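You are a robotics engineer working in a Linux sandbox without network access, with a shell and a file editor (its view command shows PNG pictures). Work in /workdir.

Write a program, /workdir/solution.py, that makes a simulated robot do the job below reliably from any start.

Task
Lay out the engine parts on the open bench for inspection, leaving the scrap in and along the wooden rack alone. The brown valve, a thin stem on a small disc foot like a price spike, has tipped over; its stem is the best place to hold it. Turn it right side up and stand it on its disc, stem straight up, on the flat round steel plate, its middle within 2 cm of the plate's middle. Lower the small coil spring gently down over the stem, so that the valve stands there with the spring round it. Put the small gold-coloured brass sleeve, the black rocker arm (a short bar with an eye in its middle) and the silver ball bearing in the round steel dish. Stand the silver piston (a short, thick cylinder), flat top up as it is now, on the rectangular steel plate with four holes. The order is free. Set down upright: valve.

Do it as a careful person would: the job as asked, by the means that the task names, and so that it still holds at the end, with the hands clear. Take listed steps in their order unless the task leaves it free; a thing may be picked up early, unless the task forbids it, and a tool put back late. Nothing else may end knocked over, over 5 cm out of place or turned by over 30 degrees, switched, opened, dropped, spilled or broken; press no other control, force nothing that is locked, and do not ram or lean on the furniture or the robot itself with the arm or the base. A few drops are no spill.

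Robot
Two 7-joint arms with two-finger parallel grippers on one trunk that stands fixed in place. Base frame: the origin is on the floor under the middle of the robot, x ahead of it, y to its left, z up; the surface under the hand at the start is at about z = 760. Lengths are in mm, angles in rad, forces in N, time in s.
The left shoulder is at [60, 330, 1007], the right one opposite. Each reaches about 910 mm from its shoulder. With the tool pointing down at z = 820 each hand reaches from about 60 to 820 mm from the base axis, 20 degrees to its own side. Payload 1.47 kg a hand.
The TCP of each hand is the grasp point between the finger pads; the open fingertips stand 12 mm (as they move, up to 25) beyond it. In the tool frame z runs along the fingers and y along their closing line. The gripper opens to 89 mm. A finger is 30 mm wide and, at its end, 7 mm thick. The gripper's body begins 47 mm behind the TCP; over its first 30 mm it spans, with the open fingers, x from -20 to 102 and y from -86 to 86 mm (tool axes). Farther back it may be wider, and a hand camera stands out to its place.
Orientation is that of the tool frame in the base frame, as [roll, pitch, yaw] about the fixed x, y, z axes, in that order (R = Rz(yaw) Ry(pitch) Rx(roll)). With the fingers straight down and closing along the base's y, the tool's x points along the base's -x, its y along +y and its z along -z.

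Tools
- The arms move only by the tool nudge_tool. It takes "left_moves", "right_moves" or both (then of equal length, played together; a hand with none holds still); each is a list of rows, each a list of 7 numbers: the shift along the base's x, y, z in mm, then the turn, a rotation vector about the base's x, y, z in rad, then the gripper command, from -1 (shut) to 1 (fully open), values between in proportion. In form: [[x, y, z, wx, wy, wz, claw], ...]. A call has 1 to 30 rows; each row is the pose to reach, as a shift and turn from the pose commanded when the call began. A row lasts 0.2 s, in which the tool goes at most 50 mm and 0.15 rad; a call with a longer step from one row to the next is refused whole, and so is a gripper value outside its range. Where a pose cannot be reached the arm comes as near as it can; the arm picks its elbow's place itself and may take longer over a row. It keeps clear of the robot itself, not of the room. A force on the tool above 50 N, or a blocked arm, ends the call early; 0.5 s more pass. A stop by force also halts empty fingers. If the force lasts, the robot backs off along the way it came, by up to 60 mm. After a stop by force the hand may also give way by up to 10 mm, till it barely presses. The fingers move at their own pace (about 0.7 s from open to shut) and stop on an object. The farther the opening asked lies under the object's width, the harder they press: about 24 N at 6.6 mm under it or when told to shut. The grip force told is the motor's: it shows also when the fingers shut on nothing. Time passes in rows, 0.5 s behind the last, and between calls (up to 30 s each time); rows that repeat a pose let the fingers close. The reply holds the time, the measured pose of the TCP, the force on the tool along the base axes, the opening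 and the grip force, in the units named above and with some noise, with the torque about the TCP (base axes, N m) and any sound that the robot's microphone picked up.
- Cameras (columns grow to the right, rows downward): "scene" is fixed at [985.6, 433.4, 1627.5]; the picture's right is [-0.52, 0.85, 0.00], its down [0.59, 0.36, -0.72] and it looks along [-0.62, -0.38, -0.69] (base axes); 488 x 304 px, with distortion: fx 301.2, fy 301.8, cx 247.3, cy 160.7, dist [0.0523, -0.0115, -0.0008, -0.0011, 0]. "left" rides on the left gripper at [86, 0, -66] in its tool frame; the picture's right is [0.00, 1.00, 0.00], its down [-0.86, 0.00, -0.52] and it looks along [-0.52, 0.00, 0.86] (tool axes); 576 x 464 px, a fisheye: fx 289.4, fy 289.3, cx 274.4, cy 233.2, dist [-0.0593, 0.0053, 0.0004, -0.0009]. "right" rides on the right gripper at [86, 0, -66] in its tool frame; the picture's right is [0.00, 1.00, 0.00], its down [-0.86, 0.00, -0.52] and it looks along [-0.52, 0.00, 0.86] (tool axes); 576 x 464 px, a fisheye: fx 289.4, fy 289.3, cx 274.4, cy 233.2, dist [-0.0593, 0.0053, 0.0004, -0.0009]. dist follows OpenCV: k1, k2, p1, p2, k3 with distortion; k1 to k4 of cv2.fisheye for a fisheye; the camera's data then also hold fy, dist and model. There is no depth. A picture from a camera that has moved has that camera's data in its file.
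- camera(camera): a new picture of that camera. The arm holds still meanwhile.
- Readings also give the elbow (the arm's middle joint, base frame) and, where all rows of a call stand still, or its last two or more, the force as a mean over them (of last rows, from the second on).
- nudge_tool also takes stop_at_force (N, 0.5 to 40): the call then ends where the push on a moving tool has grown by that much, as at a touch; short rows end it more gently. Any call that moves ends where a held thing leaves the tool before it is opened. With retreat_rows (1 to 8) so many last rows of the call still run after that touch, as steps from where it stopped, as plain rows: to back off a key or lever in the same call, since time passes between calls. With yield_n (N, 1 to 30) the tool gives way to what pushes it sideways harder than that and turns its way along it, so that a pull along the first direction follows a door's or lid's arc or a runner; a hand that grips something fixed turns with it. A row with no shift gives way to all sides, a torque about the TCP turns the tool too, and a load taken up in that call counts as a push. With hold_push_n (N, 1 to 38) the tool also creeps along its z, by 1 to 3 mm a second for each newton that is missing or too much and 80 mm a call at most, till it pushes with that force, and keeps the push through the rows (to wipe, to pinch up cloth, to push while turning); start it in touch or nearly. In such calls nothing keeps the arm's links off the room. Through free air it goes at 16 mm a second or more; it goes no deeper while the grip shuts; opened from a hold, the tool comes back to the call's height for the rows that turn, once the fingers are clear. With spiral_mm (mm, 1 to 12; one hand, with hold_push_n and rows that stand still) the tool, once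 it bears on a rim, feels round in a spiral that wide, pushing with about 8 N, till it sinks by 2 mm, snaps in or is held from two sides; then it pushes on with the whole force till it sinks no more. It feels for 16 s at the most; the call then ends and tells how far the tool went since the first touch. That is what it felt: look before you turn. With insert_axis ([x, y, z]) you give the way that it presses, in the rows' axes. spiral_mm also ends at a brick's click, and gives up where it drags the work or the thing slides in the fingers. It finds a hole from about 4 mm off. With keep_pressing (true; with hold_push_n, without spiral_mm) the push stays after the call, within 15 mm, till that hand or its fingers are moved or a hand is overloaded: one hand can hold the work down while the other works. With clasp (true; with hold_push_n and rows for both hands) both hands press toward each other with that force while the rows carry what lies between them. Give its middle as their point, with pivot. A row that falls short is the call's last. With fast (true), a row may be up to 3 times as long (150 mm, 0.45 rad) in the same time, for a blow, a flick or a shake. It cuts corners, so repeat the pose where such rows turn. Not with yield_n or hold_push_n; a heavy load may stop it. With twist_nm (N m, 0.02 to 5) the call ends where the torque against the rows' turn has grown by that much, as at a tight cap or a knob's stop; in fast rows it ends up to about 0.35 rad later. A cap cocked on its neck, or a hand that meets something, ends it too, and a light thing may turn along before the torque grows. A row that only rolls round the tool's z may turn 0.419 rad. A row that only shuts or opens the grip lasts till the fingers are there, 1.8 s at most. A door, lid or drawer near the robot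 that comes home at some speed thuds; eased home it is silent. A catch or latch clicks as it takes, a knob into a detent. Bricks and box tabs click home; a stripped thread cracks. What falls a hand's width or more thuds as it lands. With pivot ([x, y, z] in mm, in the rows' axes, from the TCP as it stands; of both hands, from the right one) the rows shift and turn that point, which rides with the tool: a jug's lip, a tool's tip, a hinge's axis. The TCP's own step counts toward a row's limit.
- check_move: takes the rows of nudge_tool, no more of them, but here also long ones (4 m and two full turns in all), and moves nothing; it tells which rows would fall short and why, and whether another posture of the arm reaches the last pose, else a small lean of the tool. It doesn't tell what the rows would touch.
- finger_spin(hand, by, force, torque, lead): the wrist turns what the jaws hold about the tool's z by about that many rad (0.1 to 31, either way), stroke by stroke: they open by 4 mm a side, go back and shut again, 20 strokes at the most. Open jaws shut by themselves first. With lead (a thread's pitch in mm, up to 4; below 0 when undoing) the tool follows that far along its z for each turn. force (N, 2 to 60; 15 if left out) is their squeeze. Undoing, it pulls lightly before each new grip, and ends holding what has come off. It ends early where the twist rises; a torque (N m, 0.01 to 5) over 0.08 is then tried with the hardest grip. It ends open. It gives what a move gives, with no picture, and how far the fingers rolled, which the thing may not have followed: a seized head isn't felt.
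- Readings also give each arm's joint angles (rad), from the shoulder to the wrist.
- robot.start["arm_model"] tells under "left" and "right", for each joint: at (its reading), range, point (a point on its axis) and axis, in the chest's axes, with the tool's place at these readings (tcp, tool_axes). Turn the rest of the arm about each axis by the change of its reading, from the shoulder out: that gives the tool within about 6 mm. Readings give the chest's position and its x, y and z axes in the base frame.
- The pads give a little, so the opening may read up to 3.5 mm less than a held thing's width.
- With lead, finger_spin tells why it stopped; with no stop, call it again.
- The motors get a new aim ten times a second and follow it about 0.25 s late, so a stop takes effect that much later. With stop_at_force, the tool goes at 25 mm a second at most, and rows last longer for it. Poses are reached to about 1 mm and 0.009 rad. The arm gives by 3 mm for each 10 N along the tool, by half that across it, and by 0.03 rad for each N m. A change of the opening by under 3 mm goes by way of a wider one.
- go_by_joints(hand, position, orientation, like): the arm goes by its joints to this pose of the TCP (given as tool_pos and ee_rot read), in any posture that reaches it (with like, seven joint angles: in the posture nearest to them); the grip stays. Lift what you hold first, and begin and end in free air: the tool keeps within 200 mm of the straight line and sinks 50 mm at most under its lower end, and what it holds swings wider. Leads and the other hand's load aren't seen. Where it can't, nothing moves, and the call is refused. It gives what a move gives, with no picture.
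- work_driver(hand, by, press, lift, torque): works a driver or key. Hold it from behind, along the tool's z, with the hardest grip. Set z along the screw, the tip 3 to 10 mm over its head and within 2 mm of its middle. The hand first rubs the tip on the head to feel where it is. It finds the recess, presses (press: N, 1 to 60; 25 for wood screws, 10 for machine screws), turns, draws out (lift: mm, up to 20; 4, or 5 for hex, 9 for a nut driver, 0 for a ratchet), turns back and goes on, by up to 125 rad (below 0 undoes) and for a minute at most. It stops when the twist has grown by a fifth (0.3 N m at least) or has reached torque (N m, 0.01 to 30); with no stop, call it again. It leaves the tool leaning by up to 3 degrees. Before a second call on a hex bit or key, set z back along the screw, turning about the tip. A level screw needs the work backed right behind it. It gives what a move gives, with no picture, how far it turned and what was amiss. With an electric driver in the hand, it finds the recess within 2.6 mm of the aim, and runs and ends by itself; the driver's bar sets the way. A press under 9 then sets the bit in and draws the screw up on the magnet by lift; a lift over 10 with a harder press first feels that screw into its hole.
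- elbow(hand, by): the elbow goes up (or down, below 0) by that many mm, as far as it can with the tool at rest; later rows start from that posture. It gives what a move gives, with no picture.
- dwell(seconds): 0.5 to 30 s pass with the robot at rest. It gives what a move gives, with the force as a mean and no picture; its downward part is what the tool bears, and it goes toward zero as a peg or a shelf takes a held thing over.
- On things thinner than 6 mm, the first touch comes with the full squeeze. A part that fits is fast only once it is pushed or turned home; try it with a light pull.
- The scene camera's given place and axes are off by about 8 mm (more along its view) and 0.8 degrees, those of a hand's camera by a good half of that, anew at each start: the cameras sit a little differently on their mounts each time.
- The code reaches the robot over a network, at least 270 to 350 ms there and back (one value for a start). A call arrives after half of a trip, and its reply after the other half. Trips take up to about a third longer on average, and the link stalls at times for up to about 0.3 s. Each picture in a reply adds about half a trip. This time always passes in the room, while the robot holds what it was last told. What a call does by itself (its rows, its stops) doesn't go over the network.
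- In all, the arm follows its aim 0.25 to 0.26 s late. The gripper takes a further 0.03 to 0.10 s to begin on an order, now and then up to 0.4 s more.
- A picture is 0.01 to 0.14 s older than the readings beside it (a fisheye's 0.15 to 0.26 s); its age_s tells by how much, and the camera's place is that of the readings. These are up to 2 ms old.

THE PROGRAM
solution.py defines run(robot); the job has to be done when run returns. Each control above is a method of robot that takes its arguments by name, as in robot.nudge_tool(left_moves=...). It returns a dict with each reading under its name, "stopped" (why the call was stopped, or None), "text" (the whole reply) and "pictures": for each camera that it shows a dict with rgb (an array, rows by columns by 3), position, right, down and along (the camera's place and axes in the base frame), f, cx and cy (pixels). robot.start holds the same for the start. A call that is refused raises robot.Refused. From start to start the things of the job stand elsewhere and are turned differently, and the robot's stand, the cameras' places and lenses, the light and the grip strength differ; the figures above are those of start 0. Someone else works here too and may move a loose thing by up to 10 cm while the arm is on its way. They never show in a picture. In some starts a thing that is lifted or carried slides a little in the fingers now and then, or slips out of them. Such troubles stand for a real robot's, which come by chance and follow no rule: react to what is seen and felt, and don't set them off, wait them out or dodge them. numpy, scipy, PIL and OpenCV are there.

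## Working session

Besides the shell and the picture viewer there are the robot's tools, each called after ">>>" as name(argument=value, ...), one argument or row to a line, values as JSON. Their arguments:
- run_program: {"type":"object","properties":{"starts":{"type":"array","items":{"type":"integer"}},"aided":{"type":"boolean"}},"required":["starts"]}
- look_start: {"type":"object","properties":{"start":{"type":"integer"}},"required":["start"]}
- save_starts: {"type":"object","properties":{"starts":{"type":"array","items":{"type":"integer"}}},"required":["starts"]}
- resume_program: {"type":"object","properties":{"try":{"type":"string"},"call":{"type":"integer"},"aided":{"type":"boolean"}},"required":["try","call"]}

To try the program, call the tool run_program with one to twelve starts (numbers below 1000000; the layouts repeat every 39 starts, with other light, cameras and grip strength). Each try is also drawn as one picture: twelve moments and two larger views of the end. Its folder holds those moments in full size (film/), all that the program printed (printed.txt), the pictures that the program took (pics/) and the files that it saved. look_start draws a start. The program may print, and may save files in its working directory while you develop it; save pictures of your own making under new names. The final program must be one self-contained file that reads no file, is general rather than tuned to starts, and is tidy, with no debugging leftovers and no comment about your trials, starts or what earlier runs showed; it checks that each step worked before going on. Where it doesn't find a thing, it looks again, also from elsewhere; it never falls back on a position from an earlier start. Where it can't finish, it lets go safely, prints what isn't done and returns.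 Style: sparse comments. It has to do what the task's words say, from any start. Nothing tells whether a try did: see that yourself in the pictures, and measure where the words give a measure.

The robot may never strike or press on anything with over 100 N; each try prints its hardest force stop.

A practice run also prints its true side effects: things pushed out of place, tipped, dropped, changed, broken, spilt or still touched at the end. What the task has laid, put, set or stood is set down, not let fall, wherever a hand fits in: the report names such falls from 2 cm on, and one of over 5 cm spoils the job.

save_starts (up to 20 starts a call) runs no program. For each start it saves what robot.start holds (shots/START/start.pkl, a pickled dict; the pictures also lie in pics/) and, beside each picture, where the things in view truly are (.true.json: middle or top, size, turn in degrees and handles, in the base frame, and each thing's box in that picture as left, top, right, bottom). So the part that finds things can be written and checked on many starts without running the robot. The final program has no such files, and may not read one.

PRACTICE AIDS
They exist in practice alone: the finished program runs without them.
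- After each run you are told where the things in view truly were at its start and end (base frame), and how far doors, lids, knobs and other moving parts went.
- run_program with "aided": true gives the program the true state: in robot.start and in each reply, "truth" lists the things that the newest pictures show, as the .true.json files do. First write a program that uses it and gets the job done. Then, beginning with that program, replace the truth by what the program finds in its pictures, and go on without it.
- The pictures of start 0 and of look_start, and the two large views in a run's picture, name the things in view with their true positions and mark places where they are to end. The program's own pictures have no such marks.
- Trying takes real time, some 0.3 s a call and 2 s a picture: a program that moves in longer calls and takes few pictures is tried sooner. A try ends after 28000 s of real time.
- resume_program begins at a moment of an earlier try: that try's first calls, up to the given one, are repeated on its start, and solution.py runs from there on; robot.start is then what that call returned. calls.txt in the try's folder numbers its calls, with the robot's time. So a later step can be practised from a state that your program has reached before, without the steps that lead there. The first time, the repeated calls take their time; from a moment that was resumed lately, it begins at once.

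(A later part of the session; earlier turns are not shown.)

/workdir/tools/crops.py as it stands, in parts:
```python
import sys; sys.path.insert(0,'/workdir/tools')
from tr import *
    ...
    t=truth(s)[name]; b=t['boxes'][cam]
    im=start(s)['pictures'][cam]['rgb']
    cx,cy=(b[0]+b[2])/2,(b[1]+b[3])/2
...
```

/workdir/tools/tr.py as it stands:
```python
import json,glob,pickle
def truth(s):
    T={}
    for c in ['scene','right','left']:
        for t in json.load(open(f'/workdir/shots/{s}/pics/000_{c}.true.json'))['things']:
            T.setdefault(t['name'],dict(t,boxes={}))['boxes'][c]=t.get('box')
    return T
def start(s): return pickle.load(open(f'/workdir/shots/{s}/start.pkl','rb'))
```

View /workdir/view/crops.png

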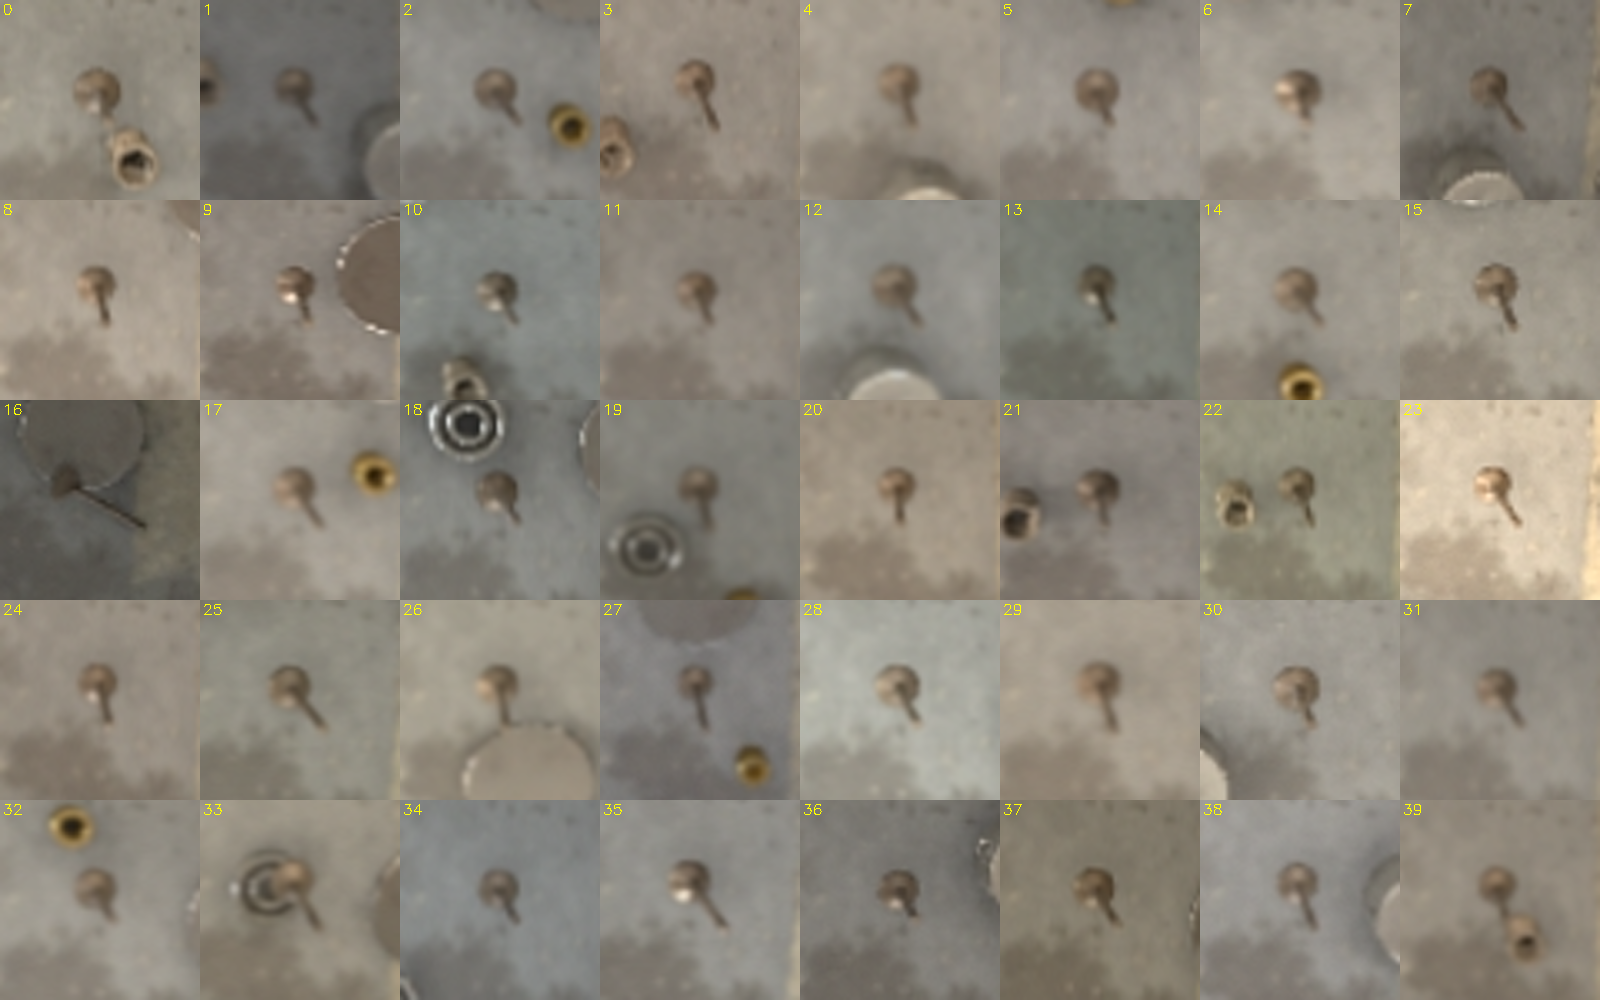

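```bash
cd /workdir; cat > tools/mont.py <<'E'
import sys; sys.path.insert(0,'/workdir/tools')
from tr import *
import cv2, numpy as np
cam=sys.argv[1]; ss=[int(a) for a in sys.argv[2:]]
tiles=[]
for s in ss:
    im=start(s)['pictures'][cam]['rgb'].copy()
    cv2.putText(im,str(s),(2,14),0,0.5,(255,255,0),1)
    tiles.append(im)
M=np.vstack([np.hstack(tiles[i:i+3]) for i in range(0,len(ss),3)])
cv2.imwrite(f'/workdir/view/m_{cam}.png',M[:,:,::-1])
E
python3 tools/mont.py right 1 6 13 16 23 33; python3 tools/mont.py scene 1 6 13 16 23 33
```

```text
(no output)
```

View /workdir/view/m_right.png

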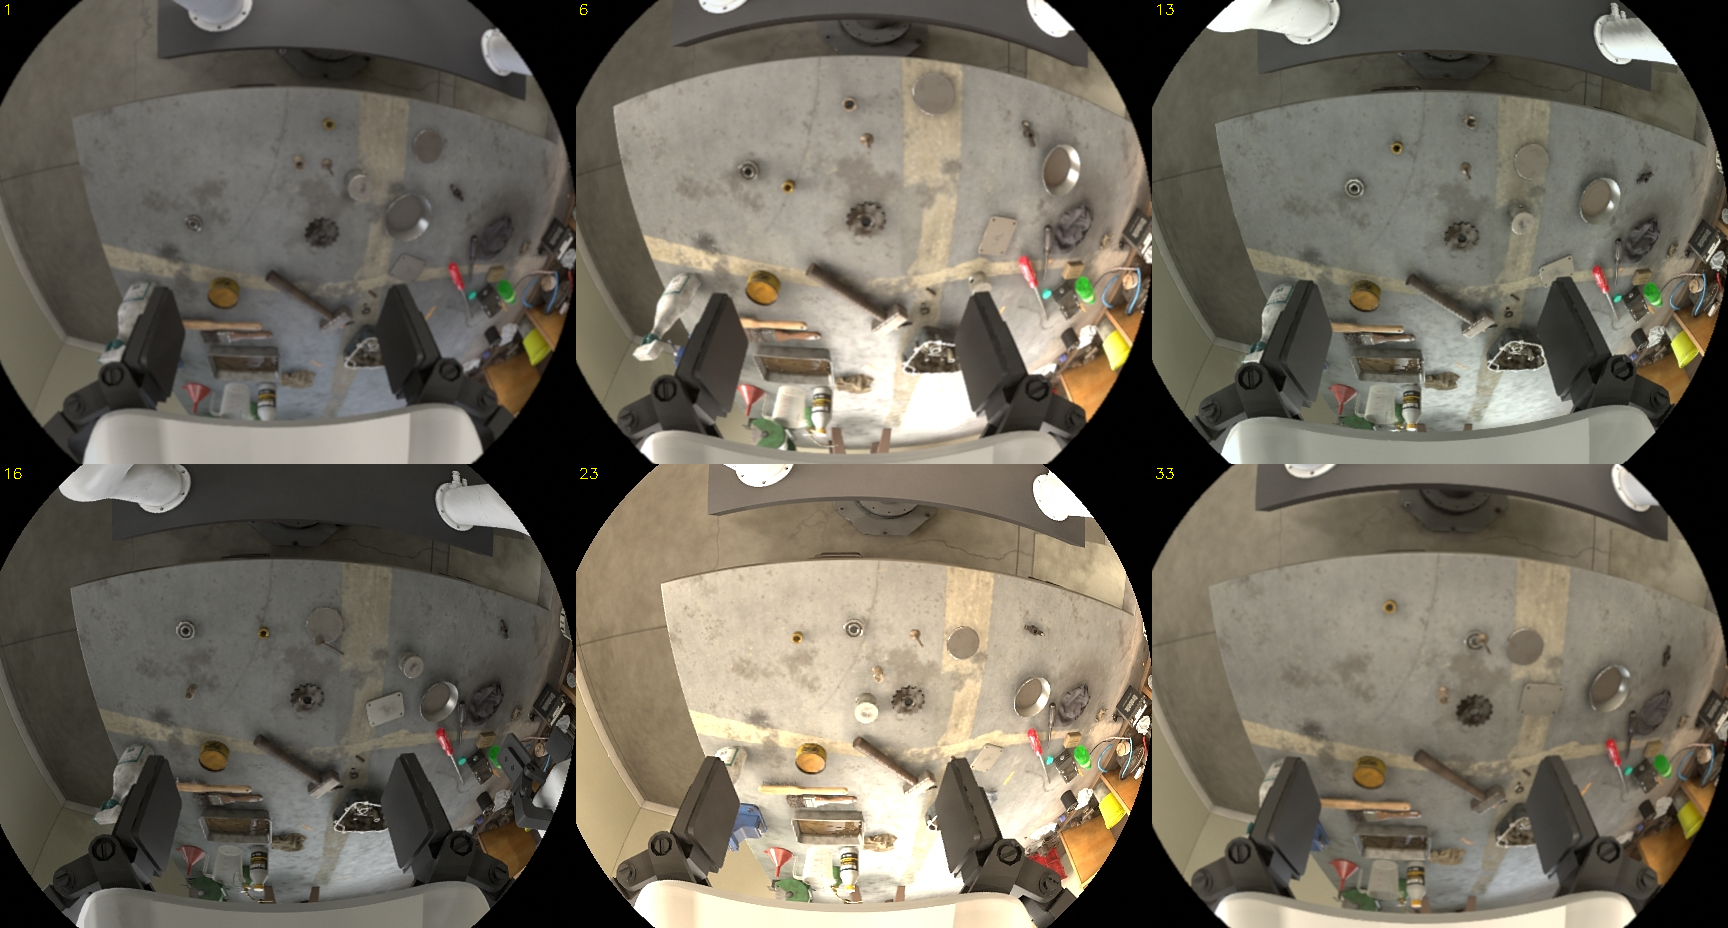

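View /workdir/view/m_scene.png

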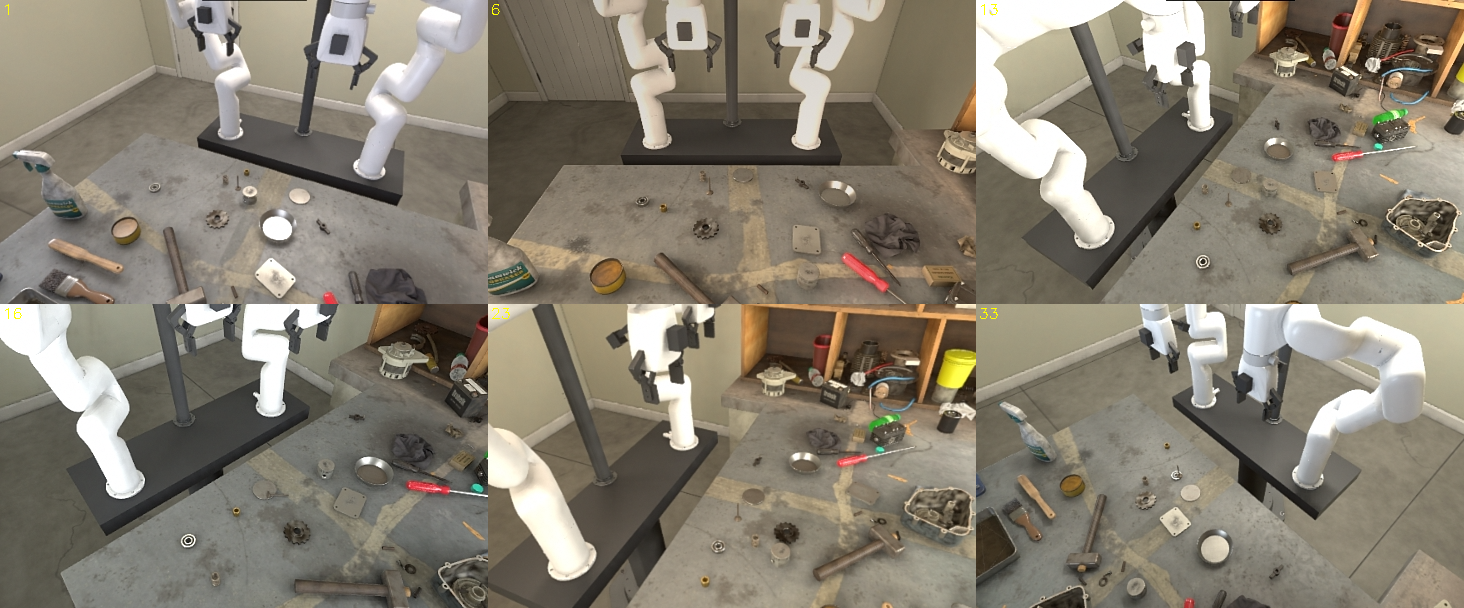

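```bash
cd /workdir; cat > tools/base.py <<'E'
import numpy as np, pickle, time
from scipy.spatial.transform import Rotation as Rot
DOWN=np.diag([-1.0,1.0,-1.0])
def rz(a): return Rot.from_rotvec([0,0,a]).as_matrix()
def ry(a): return Rot.from_rotvec([0,a,0]).as_matrix()
def rx(a): return Rot.from_rotvec([a,0,0]).as_matrix()
class B:
    def __init__(s,robot):
        s.r=robot; s.last=robot.start; s.claw={'left':1.0,'right':1.0}; s.log=[]
    def pose(s,h):
        return np.array(s.last[h+'_tool_pos'],float), Rot.from_euler('xyz',s.last[h+'_ee_rot']).as_matrix()
    def rec(s,tag,rep):
        s.last=rep; s.log.append((tag,rep)); return rep
    def go(s,h,p,R=None,claw=None,step=40,tag='go',**kw):
        p0,R0=s.pose(h)
        if R is None: R=R0
        if claw is not None: s.claw[h]=claw
        d=np.array(p,float)-p0; w=Rot.from_matrix(R@R0.T).as_rotvec()
        n=int(max(1,np.ceil(np.linalg.norm(d)/step),np.ceil(np.linalg.norm(w)/0.14)))
        rows=[[*map(float,d*k/n),*map(float,w*k/n),s.claw[h]] for k in range(1,n+1)]
        t=time.time()
        rep=s.rec(tag,s.r.nudge_tool(**{h+'_moves':rows[:30]},**kw))
        p1,R1=s.pose(h)
        print(tag,h,'err',np.round(p1-p,1),np.round(Rot.from_matrix(R1@R.T).as_rotvec(),3),'stopped',rep['stopped'],'t',rep['t'],'pics',list(rep.get('pictures',{})),'real %.1f'%(time.time()-t))
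        return rep
    def cam(s,c,tag='cam'):
        rep=s.r.camera(camera=c); s.log.append((tag,rep)); return rep
    def save(s):
        pickle.dump(s.log,open('log.pkl','wb'))
E
cat tools/base.py > solution.py; cat >> solution.py <<'E'
def run(robot):
    b=B(robot)
    T={t['name']:t for t in robot.start['truth']} if isinstance(robot.start['truth'],list) else None
    if T is None:
        print(robot.start['truth']); T={t['name']:t for t in robot.start['truth']['things']}
    rep=b.go('left',[300,400,1100],DOWN)
    print(rep['text']); print(rep.keys())
    rep=b.cam('left'); print(rep['text']); print(rep.keys())
    for n in ['burnt valve','valve spring','ball bearing','brass bush']:
        c=np.array(T[n]['centre'])
        b.go('right',[c[0]+40,c[1],900],DOWN,tag=n)
        b.cam('right',n)
    b.go('right',[400,-300,1050],DOWN)
    for n in ['rocker arm','steel parts dish','thrust plate','piston','sump plate']:
        c=np.array(T[n]['centre'])
        b.go('left',[c[0]+40,c[1],900],DOWN,tag=n)
        b.cam('left',n)
    b.save()
E
```

```text
(no output)
```

>>> run_program(
  starts=[0],
  aided=true,
)

```text
start 0: the program ran to its end; ended at 31 s after 21 calls; force stops 0; side effects: none; picture: runs/003_start0/film.png
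truly, at the start (base frame, mm): burnt valve middle [407.0, -20.0, 795.0], turned -90.0 degrees; thrust plate middle [318.0, 129.0, 763.0], turned 82.0 degrees; valve spring middle [437.0, -3.0, 778.0], turned -43.0 degrees; brass bush middle [395.0, 105.0, 770.0], turned 103.0 degrees; steel parts dish middle [388.0, 292.0, 773.0], turned 72.0 degrees; rocker arm middle [300.0, 411.0, 771.0], turned -44.0 degrees; piston middle [591.0, 147.0, 782.0], turned -111.0 degrees; sump plate middle [683.0, 184.0, 764.0], turned 93.0 degrees; ball bearing middle [498.0, -341.0, 766.0], turned 83.0 degrees
truly, at the end (base frame, mm): burnt valve middle [407.0, -20.0, 795.0], turned -90.0 degrees; thrust plate middle [318.0, 129.0, 763.0], turned 82.0 degrees; valve spring middle [437.0, -3.0, 778.0], turned -43.0 degrees; brass bush middle [395.0, 105.0, 770.0], turned 103.0 degrees; steel parts dish middle [388.0, 292.0, 773.0], turned 72.0 degrees; rocker arm middle [300.0, 411.0, 771.0], turned -44.0 degrees; piston middle [591.0, 147.0, 782.0], turned -111.0 degrees; sump plate middle [683.0, 184.0, 764.0], turned 93.0 degrees; ball bearing middle [498.0, -341.0, 766.0], turned 83.0 degrees; dowel sleeve middle [768.0, 143.0, 764.0], turned -42.0 degrees; flange bolt middle [819.0, 128.0, 764.0], turned 82.0 degrees; large washer middle [841.0, 140.0, 761.0], turned -90.0 degrees; dark stud middle [887.0, 95.0, 765.0], turned 4.0 degrees; club hammer middle [777.0, -36.0, 778.0], turned -132.0 degrees; long red screwdriver middle [815.0, 502.0, 770.0], turned 41.0 degrees; drive sprocket middle [570.0, -20.0, 764.0], turned -90.0 degrees
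truly, parts that move: top drawer slides from 0 (shut) to 340 (open) mm: 0 at the start, 0 to 0 on the way, 0 at the end; degreaser spray bottle trigger turns from 0 (shut) to 20 (open) degrees: -0 at the start, -0 to -0 on the way, -0 at the end
go left err [-0.5  0.2 -1.2] [-0.002  0.002 -0.002] stopped None t 2.1 pics [] real 2.6
t: 2.1
left_tool_pos: [299.5, 400.2, 1098.8]
left_ee_rot: [-3.14, -0.002, 3.14]
left_wrist_force: [-0.2, 1.0, 0.1]
left_ft_torque: [0.03, 0.03, 0.01]
left_opening: 88.9
left_grip_force: 0.1
left_joint angles: [0.796, -1.019, -0.545, 2.257, -0.468, 1.806, -2.772]
left_elbow: [-78.5, 508.1, 1199.3]
right_tool_pos: [386.6, -62.5, 1182.2]
right_ee_rot: [3.141, 0.0, -3.142]
right_wrist_force: [0.6, -0.5, -1.1]
right_ft_torque: [-0.01, 0.0, -0.03]
right_opening: 88.5
right_grip_force: 0.0
right_joint angles: [0.623, -0.117, 0.058, 1.546, 0.007, 1.712, -2.461]
right_elbow: [69.9, -314.8, 1303.9]
left joints allow a turn about the tool's z of: [1.396, -6.283]
chest position: [-0.2, 0.0, 1006.9]
chest axes: [[1.0, 0.0, 0.0], [0.0, 1.0, 0.0], [0.0, 0.0, 1.0]]
dict_keys(['stopped', 'text', 't', 'left_tool_pos', 'left_ee_rot', 'left_wrist_force', 'left_ft_torque', 'left_opening', 'left_grip_force', 'left_joint angles', 'left_elbow', 'right_tool_pos', 'right_ee_rot', 'right_wrist_force', 'right_ft_torque', 'right_opening', 'right_grip_force', 'right_joint angles', 'right_elbow', "left joints allow a turn about the tool's z of", 'chest position', 'chest axes', 'truth', 'pictures'])
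taken
dict_keys(['stopped', 'text', 'taken', 'truth', 'pictures'])
burnt valve right err [2.1 2.  0.8] [ 0.001 -0.    -0.   ] stopped None t 5.1 pics [] real 2.8
valve spring right err [-2.3 -0.4 -1. ] [ 0.001 -0.    -0.   ] stopped None t 6.5 pics [] real 1.3
ball bearing right err [ 1.5 -2.3  0.3] [ 0.001 -0.002 -0.   ] stopped None t 10.2 pics [] real 3.5
brass bush right err [-3.1  0.3 -1.4] [-0.004  0.002 -0.002] stopped None t 13.9 pics [] real 3.3
go right err [ 3.9  0.7 -0.4] [ 0.002 -0.002  0.002] stopped None t 17.5 pics [] real 3.4
rocker arm left err [ 0.  -1.1  0.1] [0.001 0.005 0.001] stopped None t 19.5 pics [] real 2.5
steel parts dish left err [ 0.3 -0.4  2.2] [ 0.004 -0.004 -0.001] stopped None t 21.7 pics [] real 2.0
thrust plate left err [-0.6  2.2 -0.4] [-0.004 -0.005  0.002] stopped None t 24.0 pics [] real 2.0
piston left err [ 1.1 -1.6 -2.6] [-0.002  0.006 -0.004] stopped None t 27.6 pics [] real 3.1
sump plate left err [-2.3 -2.2  2.3] [ 0.002 -0.001  0.002] stopped None t 30.3 pics [] real 2.3
```

```bash
cd /workdir; ls runs runs/003_start0 runs/003_start0/*/; cat runs/003_start0/calls.txt | head; cat > tools/sheet.py <<'E'
import sys, cv2, numpy as np
out=sys.argv[1]; cols=int(sys.argv[2]); fs=sys.argv[3:]
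ims=[cv2.imread(f) for f in fs]
H=max(i.shape[0] for i in ims); W=max(i.shape[1] for i in ims)
T=[]
for f,i in zip(fs,ims):
    t=np.zeros((H,W,3),np.uint8); t[:i.shape[0],:i.shape[1]]=i
    cv2.putText(t,f.split('/')[-1][:-4],(2,14),0,0.5,(0,255,255),1); T.append(t)
while len(T)%cols: T.append(np.zeros((H,W,3),np.uint8))
cv2.imwrite(out,np.vstack([np.hstack(T[i:i+cols]) for i in range(0,len(T),cols)]))
E
python3 tools/sheet.py view/s.png 3 $(ls runs/003_start0/pics/*.png | tail -9)
```

```text
runs:
003_start0

runs/003_start0:
calls.txt
film
film.png
log.pkl
pics
printed.txt
solution.py

runs/003_start0/film/:
00_0s.png
01_5s.png
02_5s.png
03_11s.png
04_11s.png
05_18s.png
06_18s.png
07_24s.png
08_24s.png
09_30s.png
10_30s.png
11_31s.png

runs/003_start0/pics/:
000_left.json
000_left.png
000_right.json
000_right.png
000_scene.json
000_scene.png
002_left.json
002_left.png
005_right.json
005_right.png
007_right.json
007_right.png
009_right.json
009_right.png
012_right.json
012_right.png
016_left.json
016_left.png
018_left.json
018_left.png
021_left.json
021_left.png
023_left.json
023_left.png
026_left.json
026_left.png
1 2.1 s nudge_tool
2 2.4 s camera
3 5.1 s nudge_tool
4 5.4 s camera
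5 6.5 s nudge_tool
6 6.8 s camera
7 10.2 s nudge_tool
8 10.6 s camera
9 13.9 s nudge_tool
10 14.3 s camera
```

View /workdir/view/s.png

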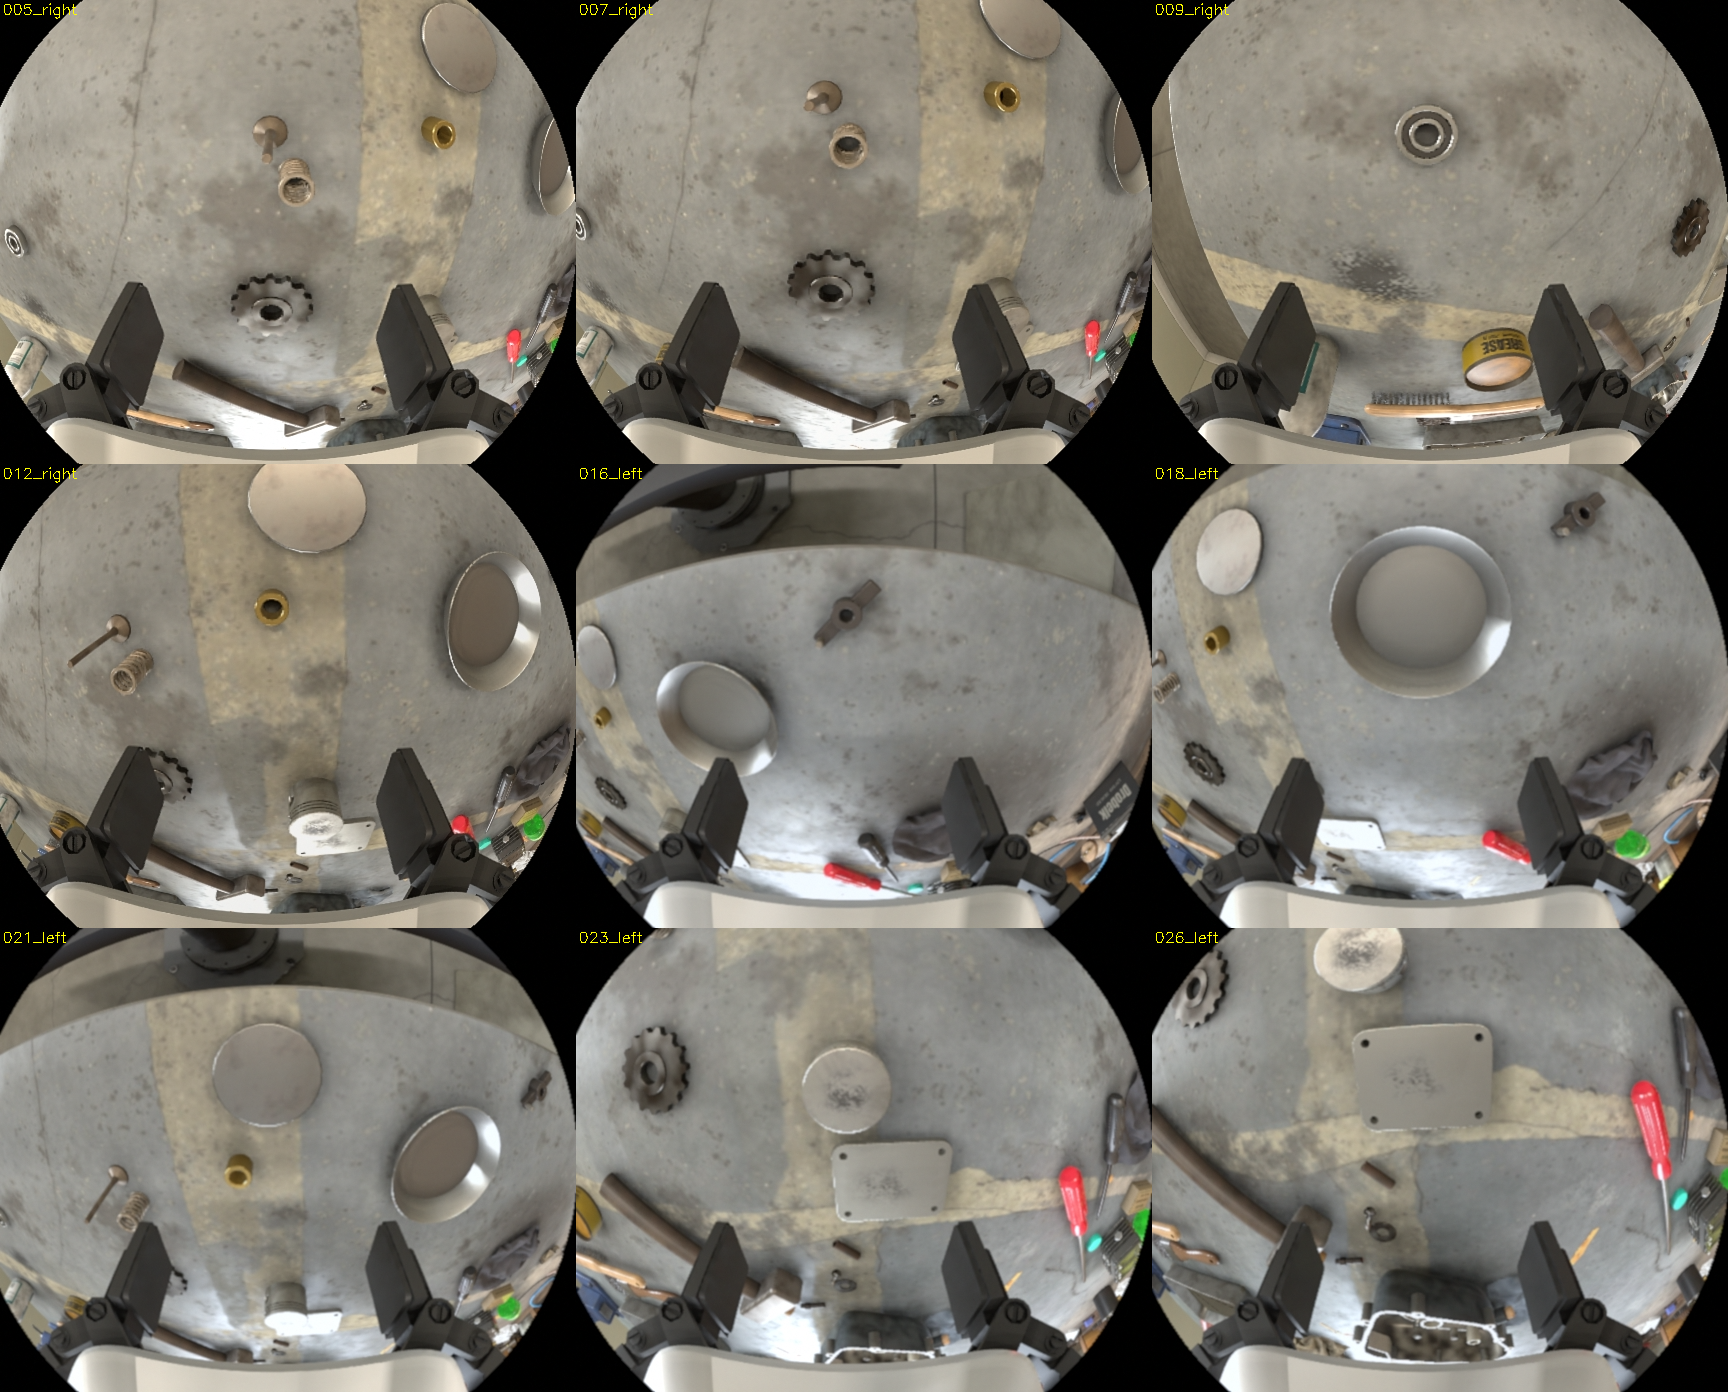

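View /workdir/runs/003_start0/film.png

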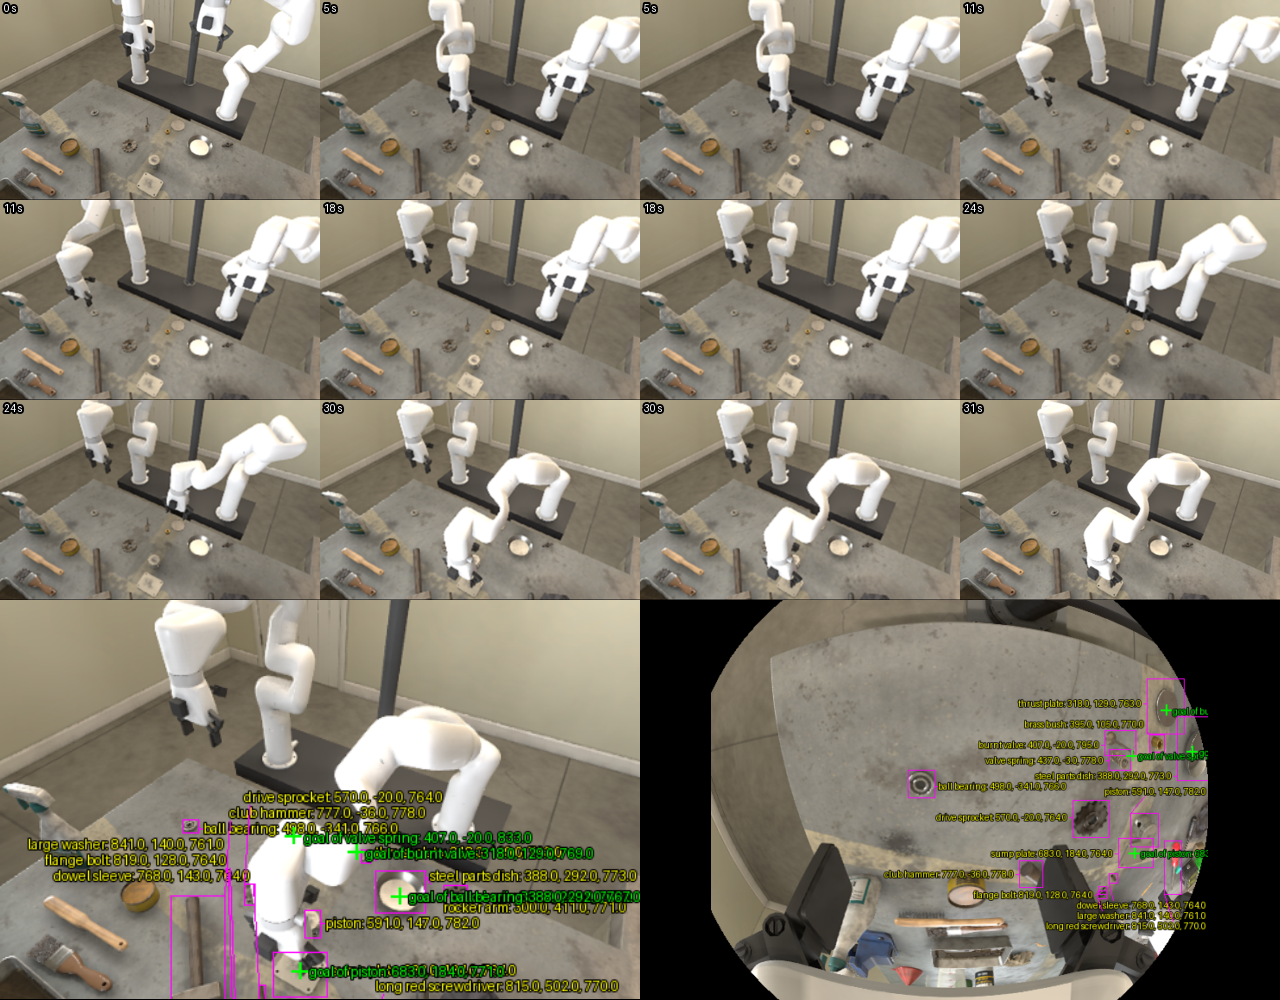

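```bash
cd /workdir; python3 -c "
import sys; sys.path.insert(0,'tools')
from tr import *
import numpy as np
for s in range(0,40,2):
    d=start(s); p=d['pictures']
    print(s,d['left_tool_pos'],d['left_ee_rot'],d['left_joint angles'][6],d['right_tool_pos'],d['right_ee_rot'],d['right_joint angles'][6],d['chest position'],[(p[c]['f'],p[c]['cx'],p[c]['cy'],p[c]['rgb'].shape[:2]) for c in ('left','right')], p['left']['dist'])
import pickle
from scipy.spatial.transform import Rotation as Rot
L=pickle.load(open('runs/003_start0/log.pkl','rb'))
for i,(tag,r) in enumerate(L):
    if r['pictures']:
        h=list(r['pictures'])[0]; p=r['pictures'][h]; q=L[i-1][1]
        R=Rot.from_euler('xyz',q[h+'_ee_rot']).as_matrix()
        print(tag,h,R.T@(p['position']-q[h+'_tool_pos']),R.T@p['along'],R.T@p['right'],p['age_s'])
print(L[-1][1]['truth'])
"
cat tools/base.py > solution.py; cat >> solution.py <<'E'
def run(robot):
    b=B(robot)
    b.go('left',[300,400,1100],DOWN)
    b.go('right',[380,-200,900],DOWN)
    for i in range(3):
        r=b.rec('dwell',robot.dwell(seconds=0.5)); print(r['t'],r['right_tool_pos'],r['right_ee_rot'],r['right_wrist_force'])
    print(r['text'])
    print(robot.check_move(right_moves=[[300,550,0,0,0,0,1]]))
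    print(robot.check_move(right_moves=[[100,0,0,0,0,0,1],[100,0,0,0,0,1.5,1]]))
    print(robot.check_move(right_moves=[[100,0,0,0,0,0,1],[100,0,0,0,0,-4,1]]))
    for c in [1,0.6,0.3,0,-0.3,-0.6,-0.85,-1]:
        b.go('right',[380,-200,800],DOWN,claw=c)
        r=b.rec('hold',robot.nudge_tool(right_moves=[[0,0,0,0,0,0,c]]*2))
        b.cam('right','open%.2f'%c)
        r=b.rec('touch',robot.nudge_tool(right_moves=[[0,0,-2*k,0,0,0,c] for k in range(1,21)],stop_at_force=4))
        print(c,r['right_opening'],r['right_tool_pos'],r['right_wrist_force'],r['stopped'])
        r=b.rec('dwell',robot.dwell(seconds=0.5)); print('   ',r['t'],r['right_tool_pos'],r['right_ee_rot'],r['right_wrist_force'])
        if c==1: print(b.log[-2][1]['text'])
        b.go('right',[380,-200,800],DOWN)
    b.go('right',[450,-130,950],DOWN,claw=1)
    b.go('left',[450,130,1000],rz(0.3)@DOWN)
    b.cam('left','side')
    b.go('right',[450,-130,950],rz(-1.57)@DOWN,claw=1)
    b.cam('left','side')
    b.go('right',[450,-130,950],claw=-0.4)
    b.cam('left','side')
    b.save()
E
```

```text
0 [253.1, 196.4, 1248.8] [3.141, 0.0, -3.141] -2.402 [386.7, -62.5, 1182.2] [3.141, 0.0, -3.142] -2.461 [-0.2, 0.0, 1006.9] [(289.4, 274.4, 233.2, (464, 576)), (289.4, 274.4, 233.2, (464, 576))] [-0.0593  0.0053  0.0004 -0.0009]
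2 [348.8, 178.3, 1198.6] [3.141, 0.0, 3.141] -2.506 [376.8, -107.7, 1221.5] [3.142, 0.0, 3.141] -2.508 [0.1, -0.1, 1007.0] [(289.4, 274.4, 233.2, (464, 576)), (289.4, 274.4, 233.2, (464, 576))] [-0.0593  0.0053  0.0004 -0.0009]
4 [355.2, 164.8, 1209.5] [-3.141, 0.0, 3.142] -2.396 [365.8, -140.4, 1217.6] [3.142, 0.0, -3.142] -2.456 [0.1, -0.1, 1007.0] [(289.4, 274.4, 233.2, (464, 576)), (289.4, 274.4, 233.2, (464, 576))] [-0.0593  0.0053  0.0004 -0.0009]
6 [343.5, 187.8, 1203.3] [-3.141, 0.0, -3.142] -2.505 [379.1, -98.7, 1206.3] [-3.142, 0.0, -3.141] -2.505 [-0.1, 0.1, 1007.0] [(289.4, 274.4, 233.2, (464, 576)), (289.4, 274.4, 233.2, (464, 576))] [-0.0593  0.0053  0.0004 -0.0009]
8 [331.5, 208.6, 1223.4] [3.141, 0.0, -3.141] -2.409 [311.1, -75.8, 1257.7] [-3.141, 0.0, 3.141] -2.37 [-0.0, -0.1, 1006.8] [(289.4, 274.4, 233.2, (464, 576)), (289.4, 274.4, 233.2, (464, 576))] [-0.0593  0.0053  0.0004 -0.0009]
10 [291.1, 133.6, 1282.2] [-3.142, 0.0, 3.142] -2.398 [364.4, -143.6, 1243.2] [-3.141, 0.0, -3.141] -2.491 [-0.0, 0.0, 1007.0] [(289.4, 274.4, 233.2, (464, 576)), (289.4, 274.4, 233.2, (464, 576))] [-0.0593  0.0053  0.0004 -0.0009]
12 [346.8, 181.8, 1271.7] [-3.142, 0.0, 3.142] -2.501 [358.1, -158.5, 1186.2] [3.141, 0.0, 3.142] -2.426 [-0.1, 0.1, 1007.1] [(289.4, 274.4, 233.2, (464, 576)), (289.4, 274.4, 233.2, (464, 576))] [-0.0593  0.0053  0.0004 -0.0009]
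14 [345.1, 184.6, 1251.2] [-3.142, 0.0, -3.142] -2.424 [373.8, -117.0, 1197.5] [-3.142, 0.0, -3.142] -2.482 [0.0, -0.0, 1007.1] [(289.4, 274.4, 233.2, (464, 576)), (289.4, 274.4, 233.2, (464, 576))] [-0.0593  0.0053  0.0004 -0.0009]
16 [356.7, 161.5, 1212.0] [-3.141, 0.0, 3.141] -2.517 [306.6, -92.6, 1275.8] [-3.142, 0.0, 3.141] -2.384 [0.0, 0.1, 1007.1] [(289.4, 274.4, 233.2, (464, 576)), (289.4, 274.4, 233.2, (464, 576))] [-0.0593  0.0053  0.0004 -0.0009]
18 [319.5, 226.2, 1248.7] [3.141, 0.0, -3.142] -2.417 [378.3, -101.9, 1234.4] [-3.142, 0.0, -3.141] -2.52 [-0.2, 0.1, 1007.1] [(289.4, 274.4, 233.2, (464, 576)), (289.4, 274.4, 233.2, (464, 576))] [-0.0593  0.0053  0.0004 -0.0009]
20 [357.1, 161.0, 1249.9] [-3.142, 0.0, -3.142] -2.492 [306.7, -92.5, 1285.5] [3.142, 0.0, 3.141] -2.391 [-0.0, -0.1, 1007.0] [(289.4, 274.4, 233.2, (464, 576)), (289.4, 274.4, 233.2, (464, 576))] [-0.0593  0.0053  0.0004 -0.0009]
22 [292.4, 131.1, 1277.5] [-3.141, 0.0, 3.142] -2.438 [303.6, -102.0, 1277.8] [3.141, 0.0, -3.141] -2.396 [0.1, -0.2, 1006.8] [(289.4, 274.4, 233.2, (464, 576)), (289.4, 274.4, 233.2, (464, 576))] [-0.0593  0.0053  0.0004 -0.0009]
24 [370.3, 127.1, 1219.7] [-3.142, 0.0, 3.141] -2.477 [342.4, -189.9, 1254.9] [3.14, 0.002, 3.141] -2.391 [0.0, 0.0, 1007.1] [(289.4, 274.4, 233.2, (464, 576)), (289.4, 274.4, 233.2, (464, 576))] [-0.0593  0.0053  0.0004 -0.0009]
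26 [369.1, 130.2, 1242.4] [3.14, 0.002, 3.141] -2.515 [358.7, -157.4, 1234.7] [-3.141, 0.0, -3.141] -2.412 [-0.1, 0.1, 1007.1] [(289.4, 274.4, 233.2, (464, 576)), (289.4, 274.4, 233.2, (464, 576))] [-0.0593  0.0053  0.0004 -0.0009]
28 [369.3, 131.0, 1244.9] [-3.141, 0.0, -3.141] -2.491 [361.7, -150.3, 1206.4] [-3.141, 0.0, 3.142] -2.443 [-0.1, 0.1, 1007.1] [(289.4, 274.4, 233.2, (464, 576)), (289.4, 274.4, 233.2, (464, 576))] [-0.0593  0.0053  0.0004 -0.0009]
30 [354.2, 167.3, 1191.3] [3.141, 0.0, -3.141] -2.381 [371.2, -124.7, 1178.9] [3.142, 0.0, 3.142] -2.463 [-0.1, -0.0, 1007.0] [(289.4, 274.4, 233.2, (464, 576)), (289.4, 274.4, 233.2, (464, 576))] [-0.0593  0.0053  0.0004 -0.0009]
32 [302.4, 105.5, 1276.3] [-3.141, 0.0, 3.142] -2.41 [366.1, -139.6, 1234.0] [-3.142, 0.0, 3.142] -2.48 [0.0, 0.1, 1007.0] [(289.4, 274.4, 233.2, (464, 576)), (289.4, 274.4, 233.2, (464, 576))] [-0.0593  0.0053  0.0004 -0.0009]
34 [293.9, 127.6, 1280.4] [-3.141, 0.0, 3.142] -2.356 [361.3, -150.9, 1241.7] [-3.141, 0.0, 3.141] -2.428 [-0.1, -0.1, 1006.9] [(289.4, 274.4, 233.2, (464, 576)), (289.4, 274.4, 233.2, (464, 576))] [-0.0593  0.0053  0.0004 -0.0009]
36 [369.5, 129.5, 1183.2] [3.141, 0.0, -3.141] -2.456 [361.7, -149.6, 1257.7] [3.141, 0.0, 3.141] -2.496 [0.1, 0.1, 1007.2] [(289.4, 274.4, 233.2, (464, 576)), (289.4, 274.4, 233.2, (464, 576))] [-0.0593  0.0053  0.0004 -0.0009]
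38 [355.4, 164.4, 1178.0] [3.141, 0.0, -3.141] -2.464 [360.6, -152.6, 1229.2] [3.141, 0.0, 3.142] -2.464 [0.0, -0.1, 1007.0] [(289.4, 274.4, 233.2, (464, 576)), (289.4, 274.4, 233.2, (464, 576))] [-0.0593  0.0053  0.0004 -0.0009]
cam left [ 86.03248211  -0.64276382 -66.52712888] [-0.51940967  0.00208554  0.85456065] [ 8.93052019e-04  9.99998263e-01 -1.79086671e-03] 0.184
burnt valve right [ 86.90003352   0.10353892 -65.69995018] [-5.17999835e-01  4.04946899e-06  8.55400153e-01] [1.07346424e-04 1.00000016e+00 9.26536662e-05] 0.204
valve spring right [ 86.40011504   0.30386107 -65.89983149] [-5.18200038e-01 -4.95809667e-04  8.55299856e-01] [-9.26535596e-05  1.00000000e+00  4.92653644e-04] 0.2
ball bearing right [ 86.76722642   1.00411573 -66.6730843 ] [-5.16488362e-01 -3.96422905e-04  8.56334604e-01] [-1.93253166e-04  1.00000016e+00  2.93039610e-04] 0.194
brass bush right [ 8.66335950e+01 -7.67733745e-02 -6.65270195e+01] [-0.51931062  0.0031945   0.85455713] [ 4.92053327e-04  9.99995111e-01 -3.29166483e-03] 0.211
rocker arm left [ 86.33288263  -0.70975687 -66.26959803] [-5.21772219e-01 -3.12292159e-04  8.53101778e-01] [-8.88642361e-04  9.99999948e-01 -2.11799762e-04] 0.181
steel parts dish left [ 86.63521612  -0.6134937  -66.24970153] [-0.51988592 -0.00105903  0.85428808] [8.34529262e-05 1.00000193e+00 1.29230893e-03] 0.185
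thrust plate left [ 86.06994885  -0.50069702 -66.32980633] [-0.51762003 -0.0026573   0.85561385] [-0.00106264  1.00001465  0.00241271] 0.199
piston left [ 86.39857978  -1.11516432 -66.68112042] [-5.18448473e-01 -9.39867105e-05  8.55105954e-01] [-1.16328275e-04  1.00000796e+00 -9.33366882e-05] 0.189
sump plate left [ 86.03529968  -0.85714    -66.3875178 ] [-5.18346930e-01 -5.88975079e-04  8.55218921e-01] [-4.93954065e-04  1.00000129e+00  2.93148639e-04] 0.188
[{'name': 'burnt valve', 'centre': [407.0, -20.0, 795.0], 'size': [25.0, 24.0, 70.0], 'yaw': -90.0, 'tilt': 0, 'foot_top_z': [760.0, 830.0]}, {'name': 'thrust plate', 'centre': [318.0, 129.0, 763.0], 'size': [80.0, 78.0, 6.0], 'yaw': 82.0, 'tilt': 0, 'foot_top_z': [760.0, 766.0]}, {'name': 'valve spring', 'centre': [437.0, -3.0, 778.0], 'size': [23.0, 23.0, 36.0], 'yaw': -43.0, 'tilt': 0, 'foot_top_z': [760.0, 796.0]}, {'name': 'brass bush', 'centre': [395.0, 105.0, 770.0], 'size': [22.0, 22.0, 20.0], 'yaw': 103.0, 'tilt': 0, 'foot_top_z': [760.0, 780.0]}, {'name': 'steel parts dish', 'centre': [388.0, 292.0, 773.0], 'size': [124.0, 121.0, 26.0], 'yaw': 72.0, 'tilt': 0, 'foot_top_z': [760.0, 786.0]}, {'name': 'rocker arm', 'centre': [300.0, 411.0, 771.0], 'size': [60.0, 22.0, 22.0], 'yaw': -44.0, 'tilt': 0, 'foot_top_z': [760.0, 782.0]}, {'name': 'piston', 'centre': [591.0, 147.0, 782.0], 'size': [53.0, 53.0, 45.0], 'yaw': -111.0, 'tilt': 0, 'foot_top_z': [760.0, 805.0]}, {'name': 'sump plate', 'centre': [683.0, 184.0, 764.0], 'size': [100.0, 80.0, 8.0], 'yaw': 93.0, 'tilt': 0, 'foot_top_z': [760.0, 768.0]}, {'name': 'ball bearing', 'centre': [498.0, -341.0, 766.0], 'size': [42.0, 42.0, 12.0], 'yaw': 83.0, 'tilt': 0, 'foot_top_z': [760.0, 772.0]}, {'name': 'dowel sleeve', 'centre': [768.0, 143.0, 764.0], 'size': [10.0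, 10.0, 32.0], 'yaw': -42.0, 'tilt': 90, 'foot_top_z': [758.0, 771.0]}, {'name': 'flange bolt', 'centre': [819.0, 128.0, 764.0], 'size': [10.0, 9.0, 27.0], 'yaw': 82.0, 'tilt': 93, 'foot_top_z': [756.0, 771.0]}, {'name': 'large washer', 'centre': [841.0, 140.0, 761.0], 'size': [29.0, 29.0, 2.0], 'yaw': -90.0, 'tilt': 0, 'foot_top_z': [760.0, 762.0]}, {'name': 'dark stud', 'centre': [887.0, 95.0, 765.0], 'size': [11.0, 10.0, 34.0], 'yaw': 4.0, 'tilt': 88, 'foot_top_z': [757.0, 772.0]}, {'name': 'club hammer', 'centre': [777.0, -36.0, 778.0], 'size': [283.0, 100.0, 40.0], 'yaw': -132.0, 'tilt': 1, 'foot_top_z': [755.0, 801.0]}, {'name': 'long red screwdriver', 'centre': [815.0, 502.0, 770.0], 'size': [380.0, 28.0, 28.0], 'yaw': 41.0, 'tilt': 23, 'foot_top_z': [745.0, 794.0]}, {'name': 'drive sprocket', 'centre': [570.0, -20.0, 764.0], 'size': [78.0, 78.0, 8.0], 'yaw': -90.0, 'tilt': 0, 'foot_top_z': [760.0, 768.0]}]
```

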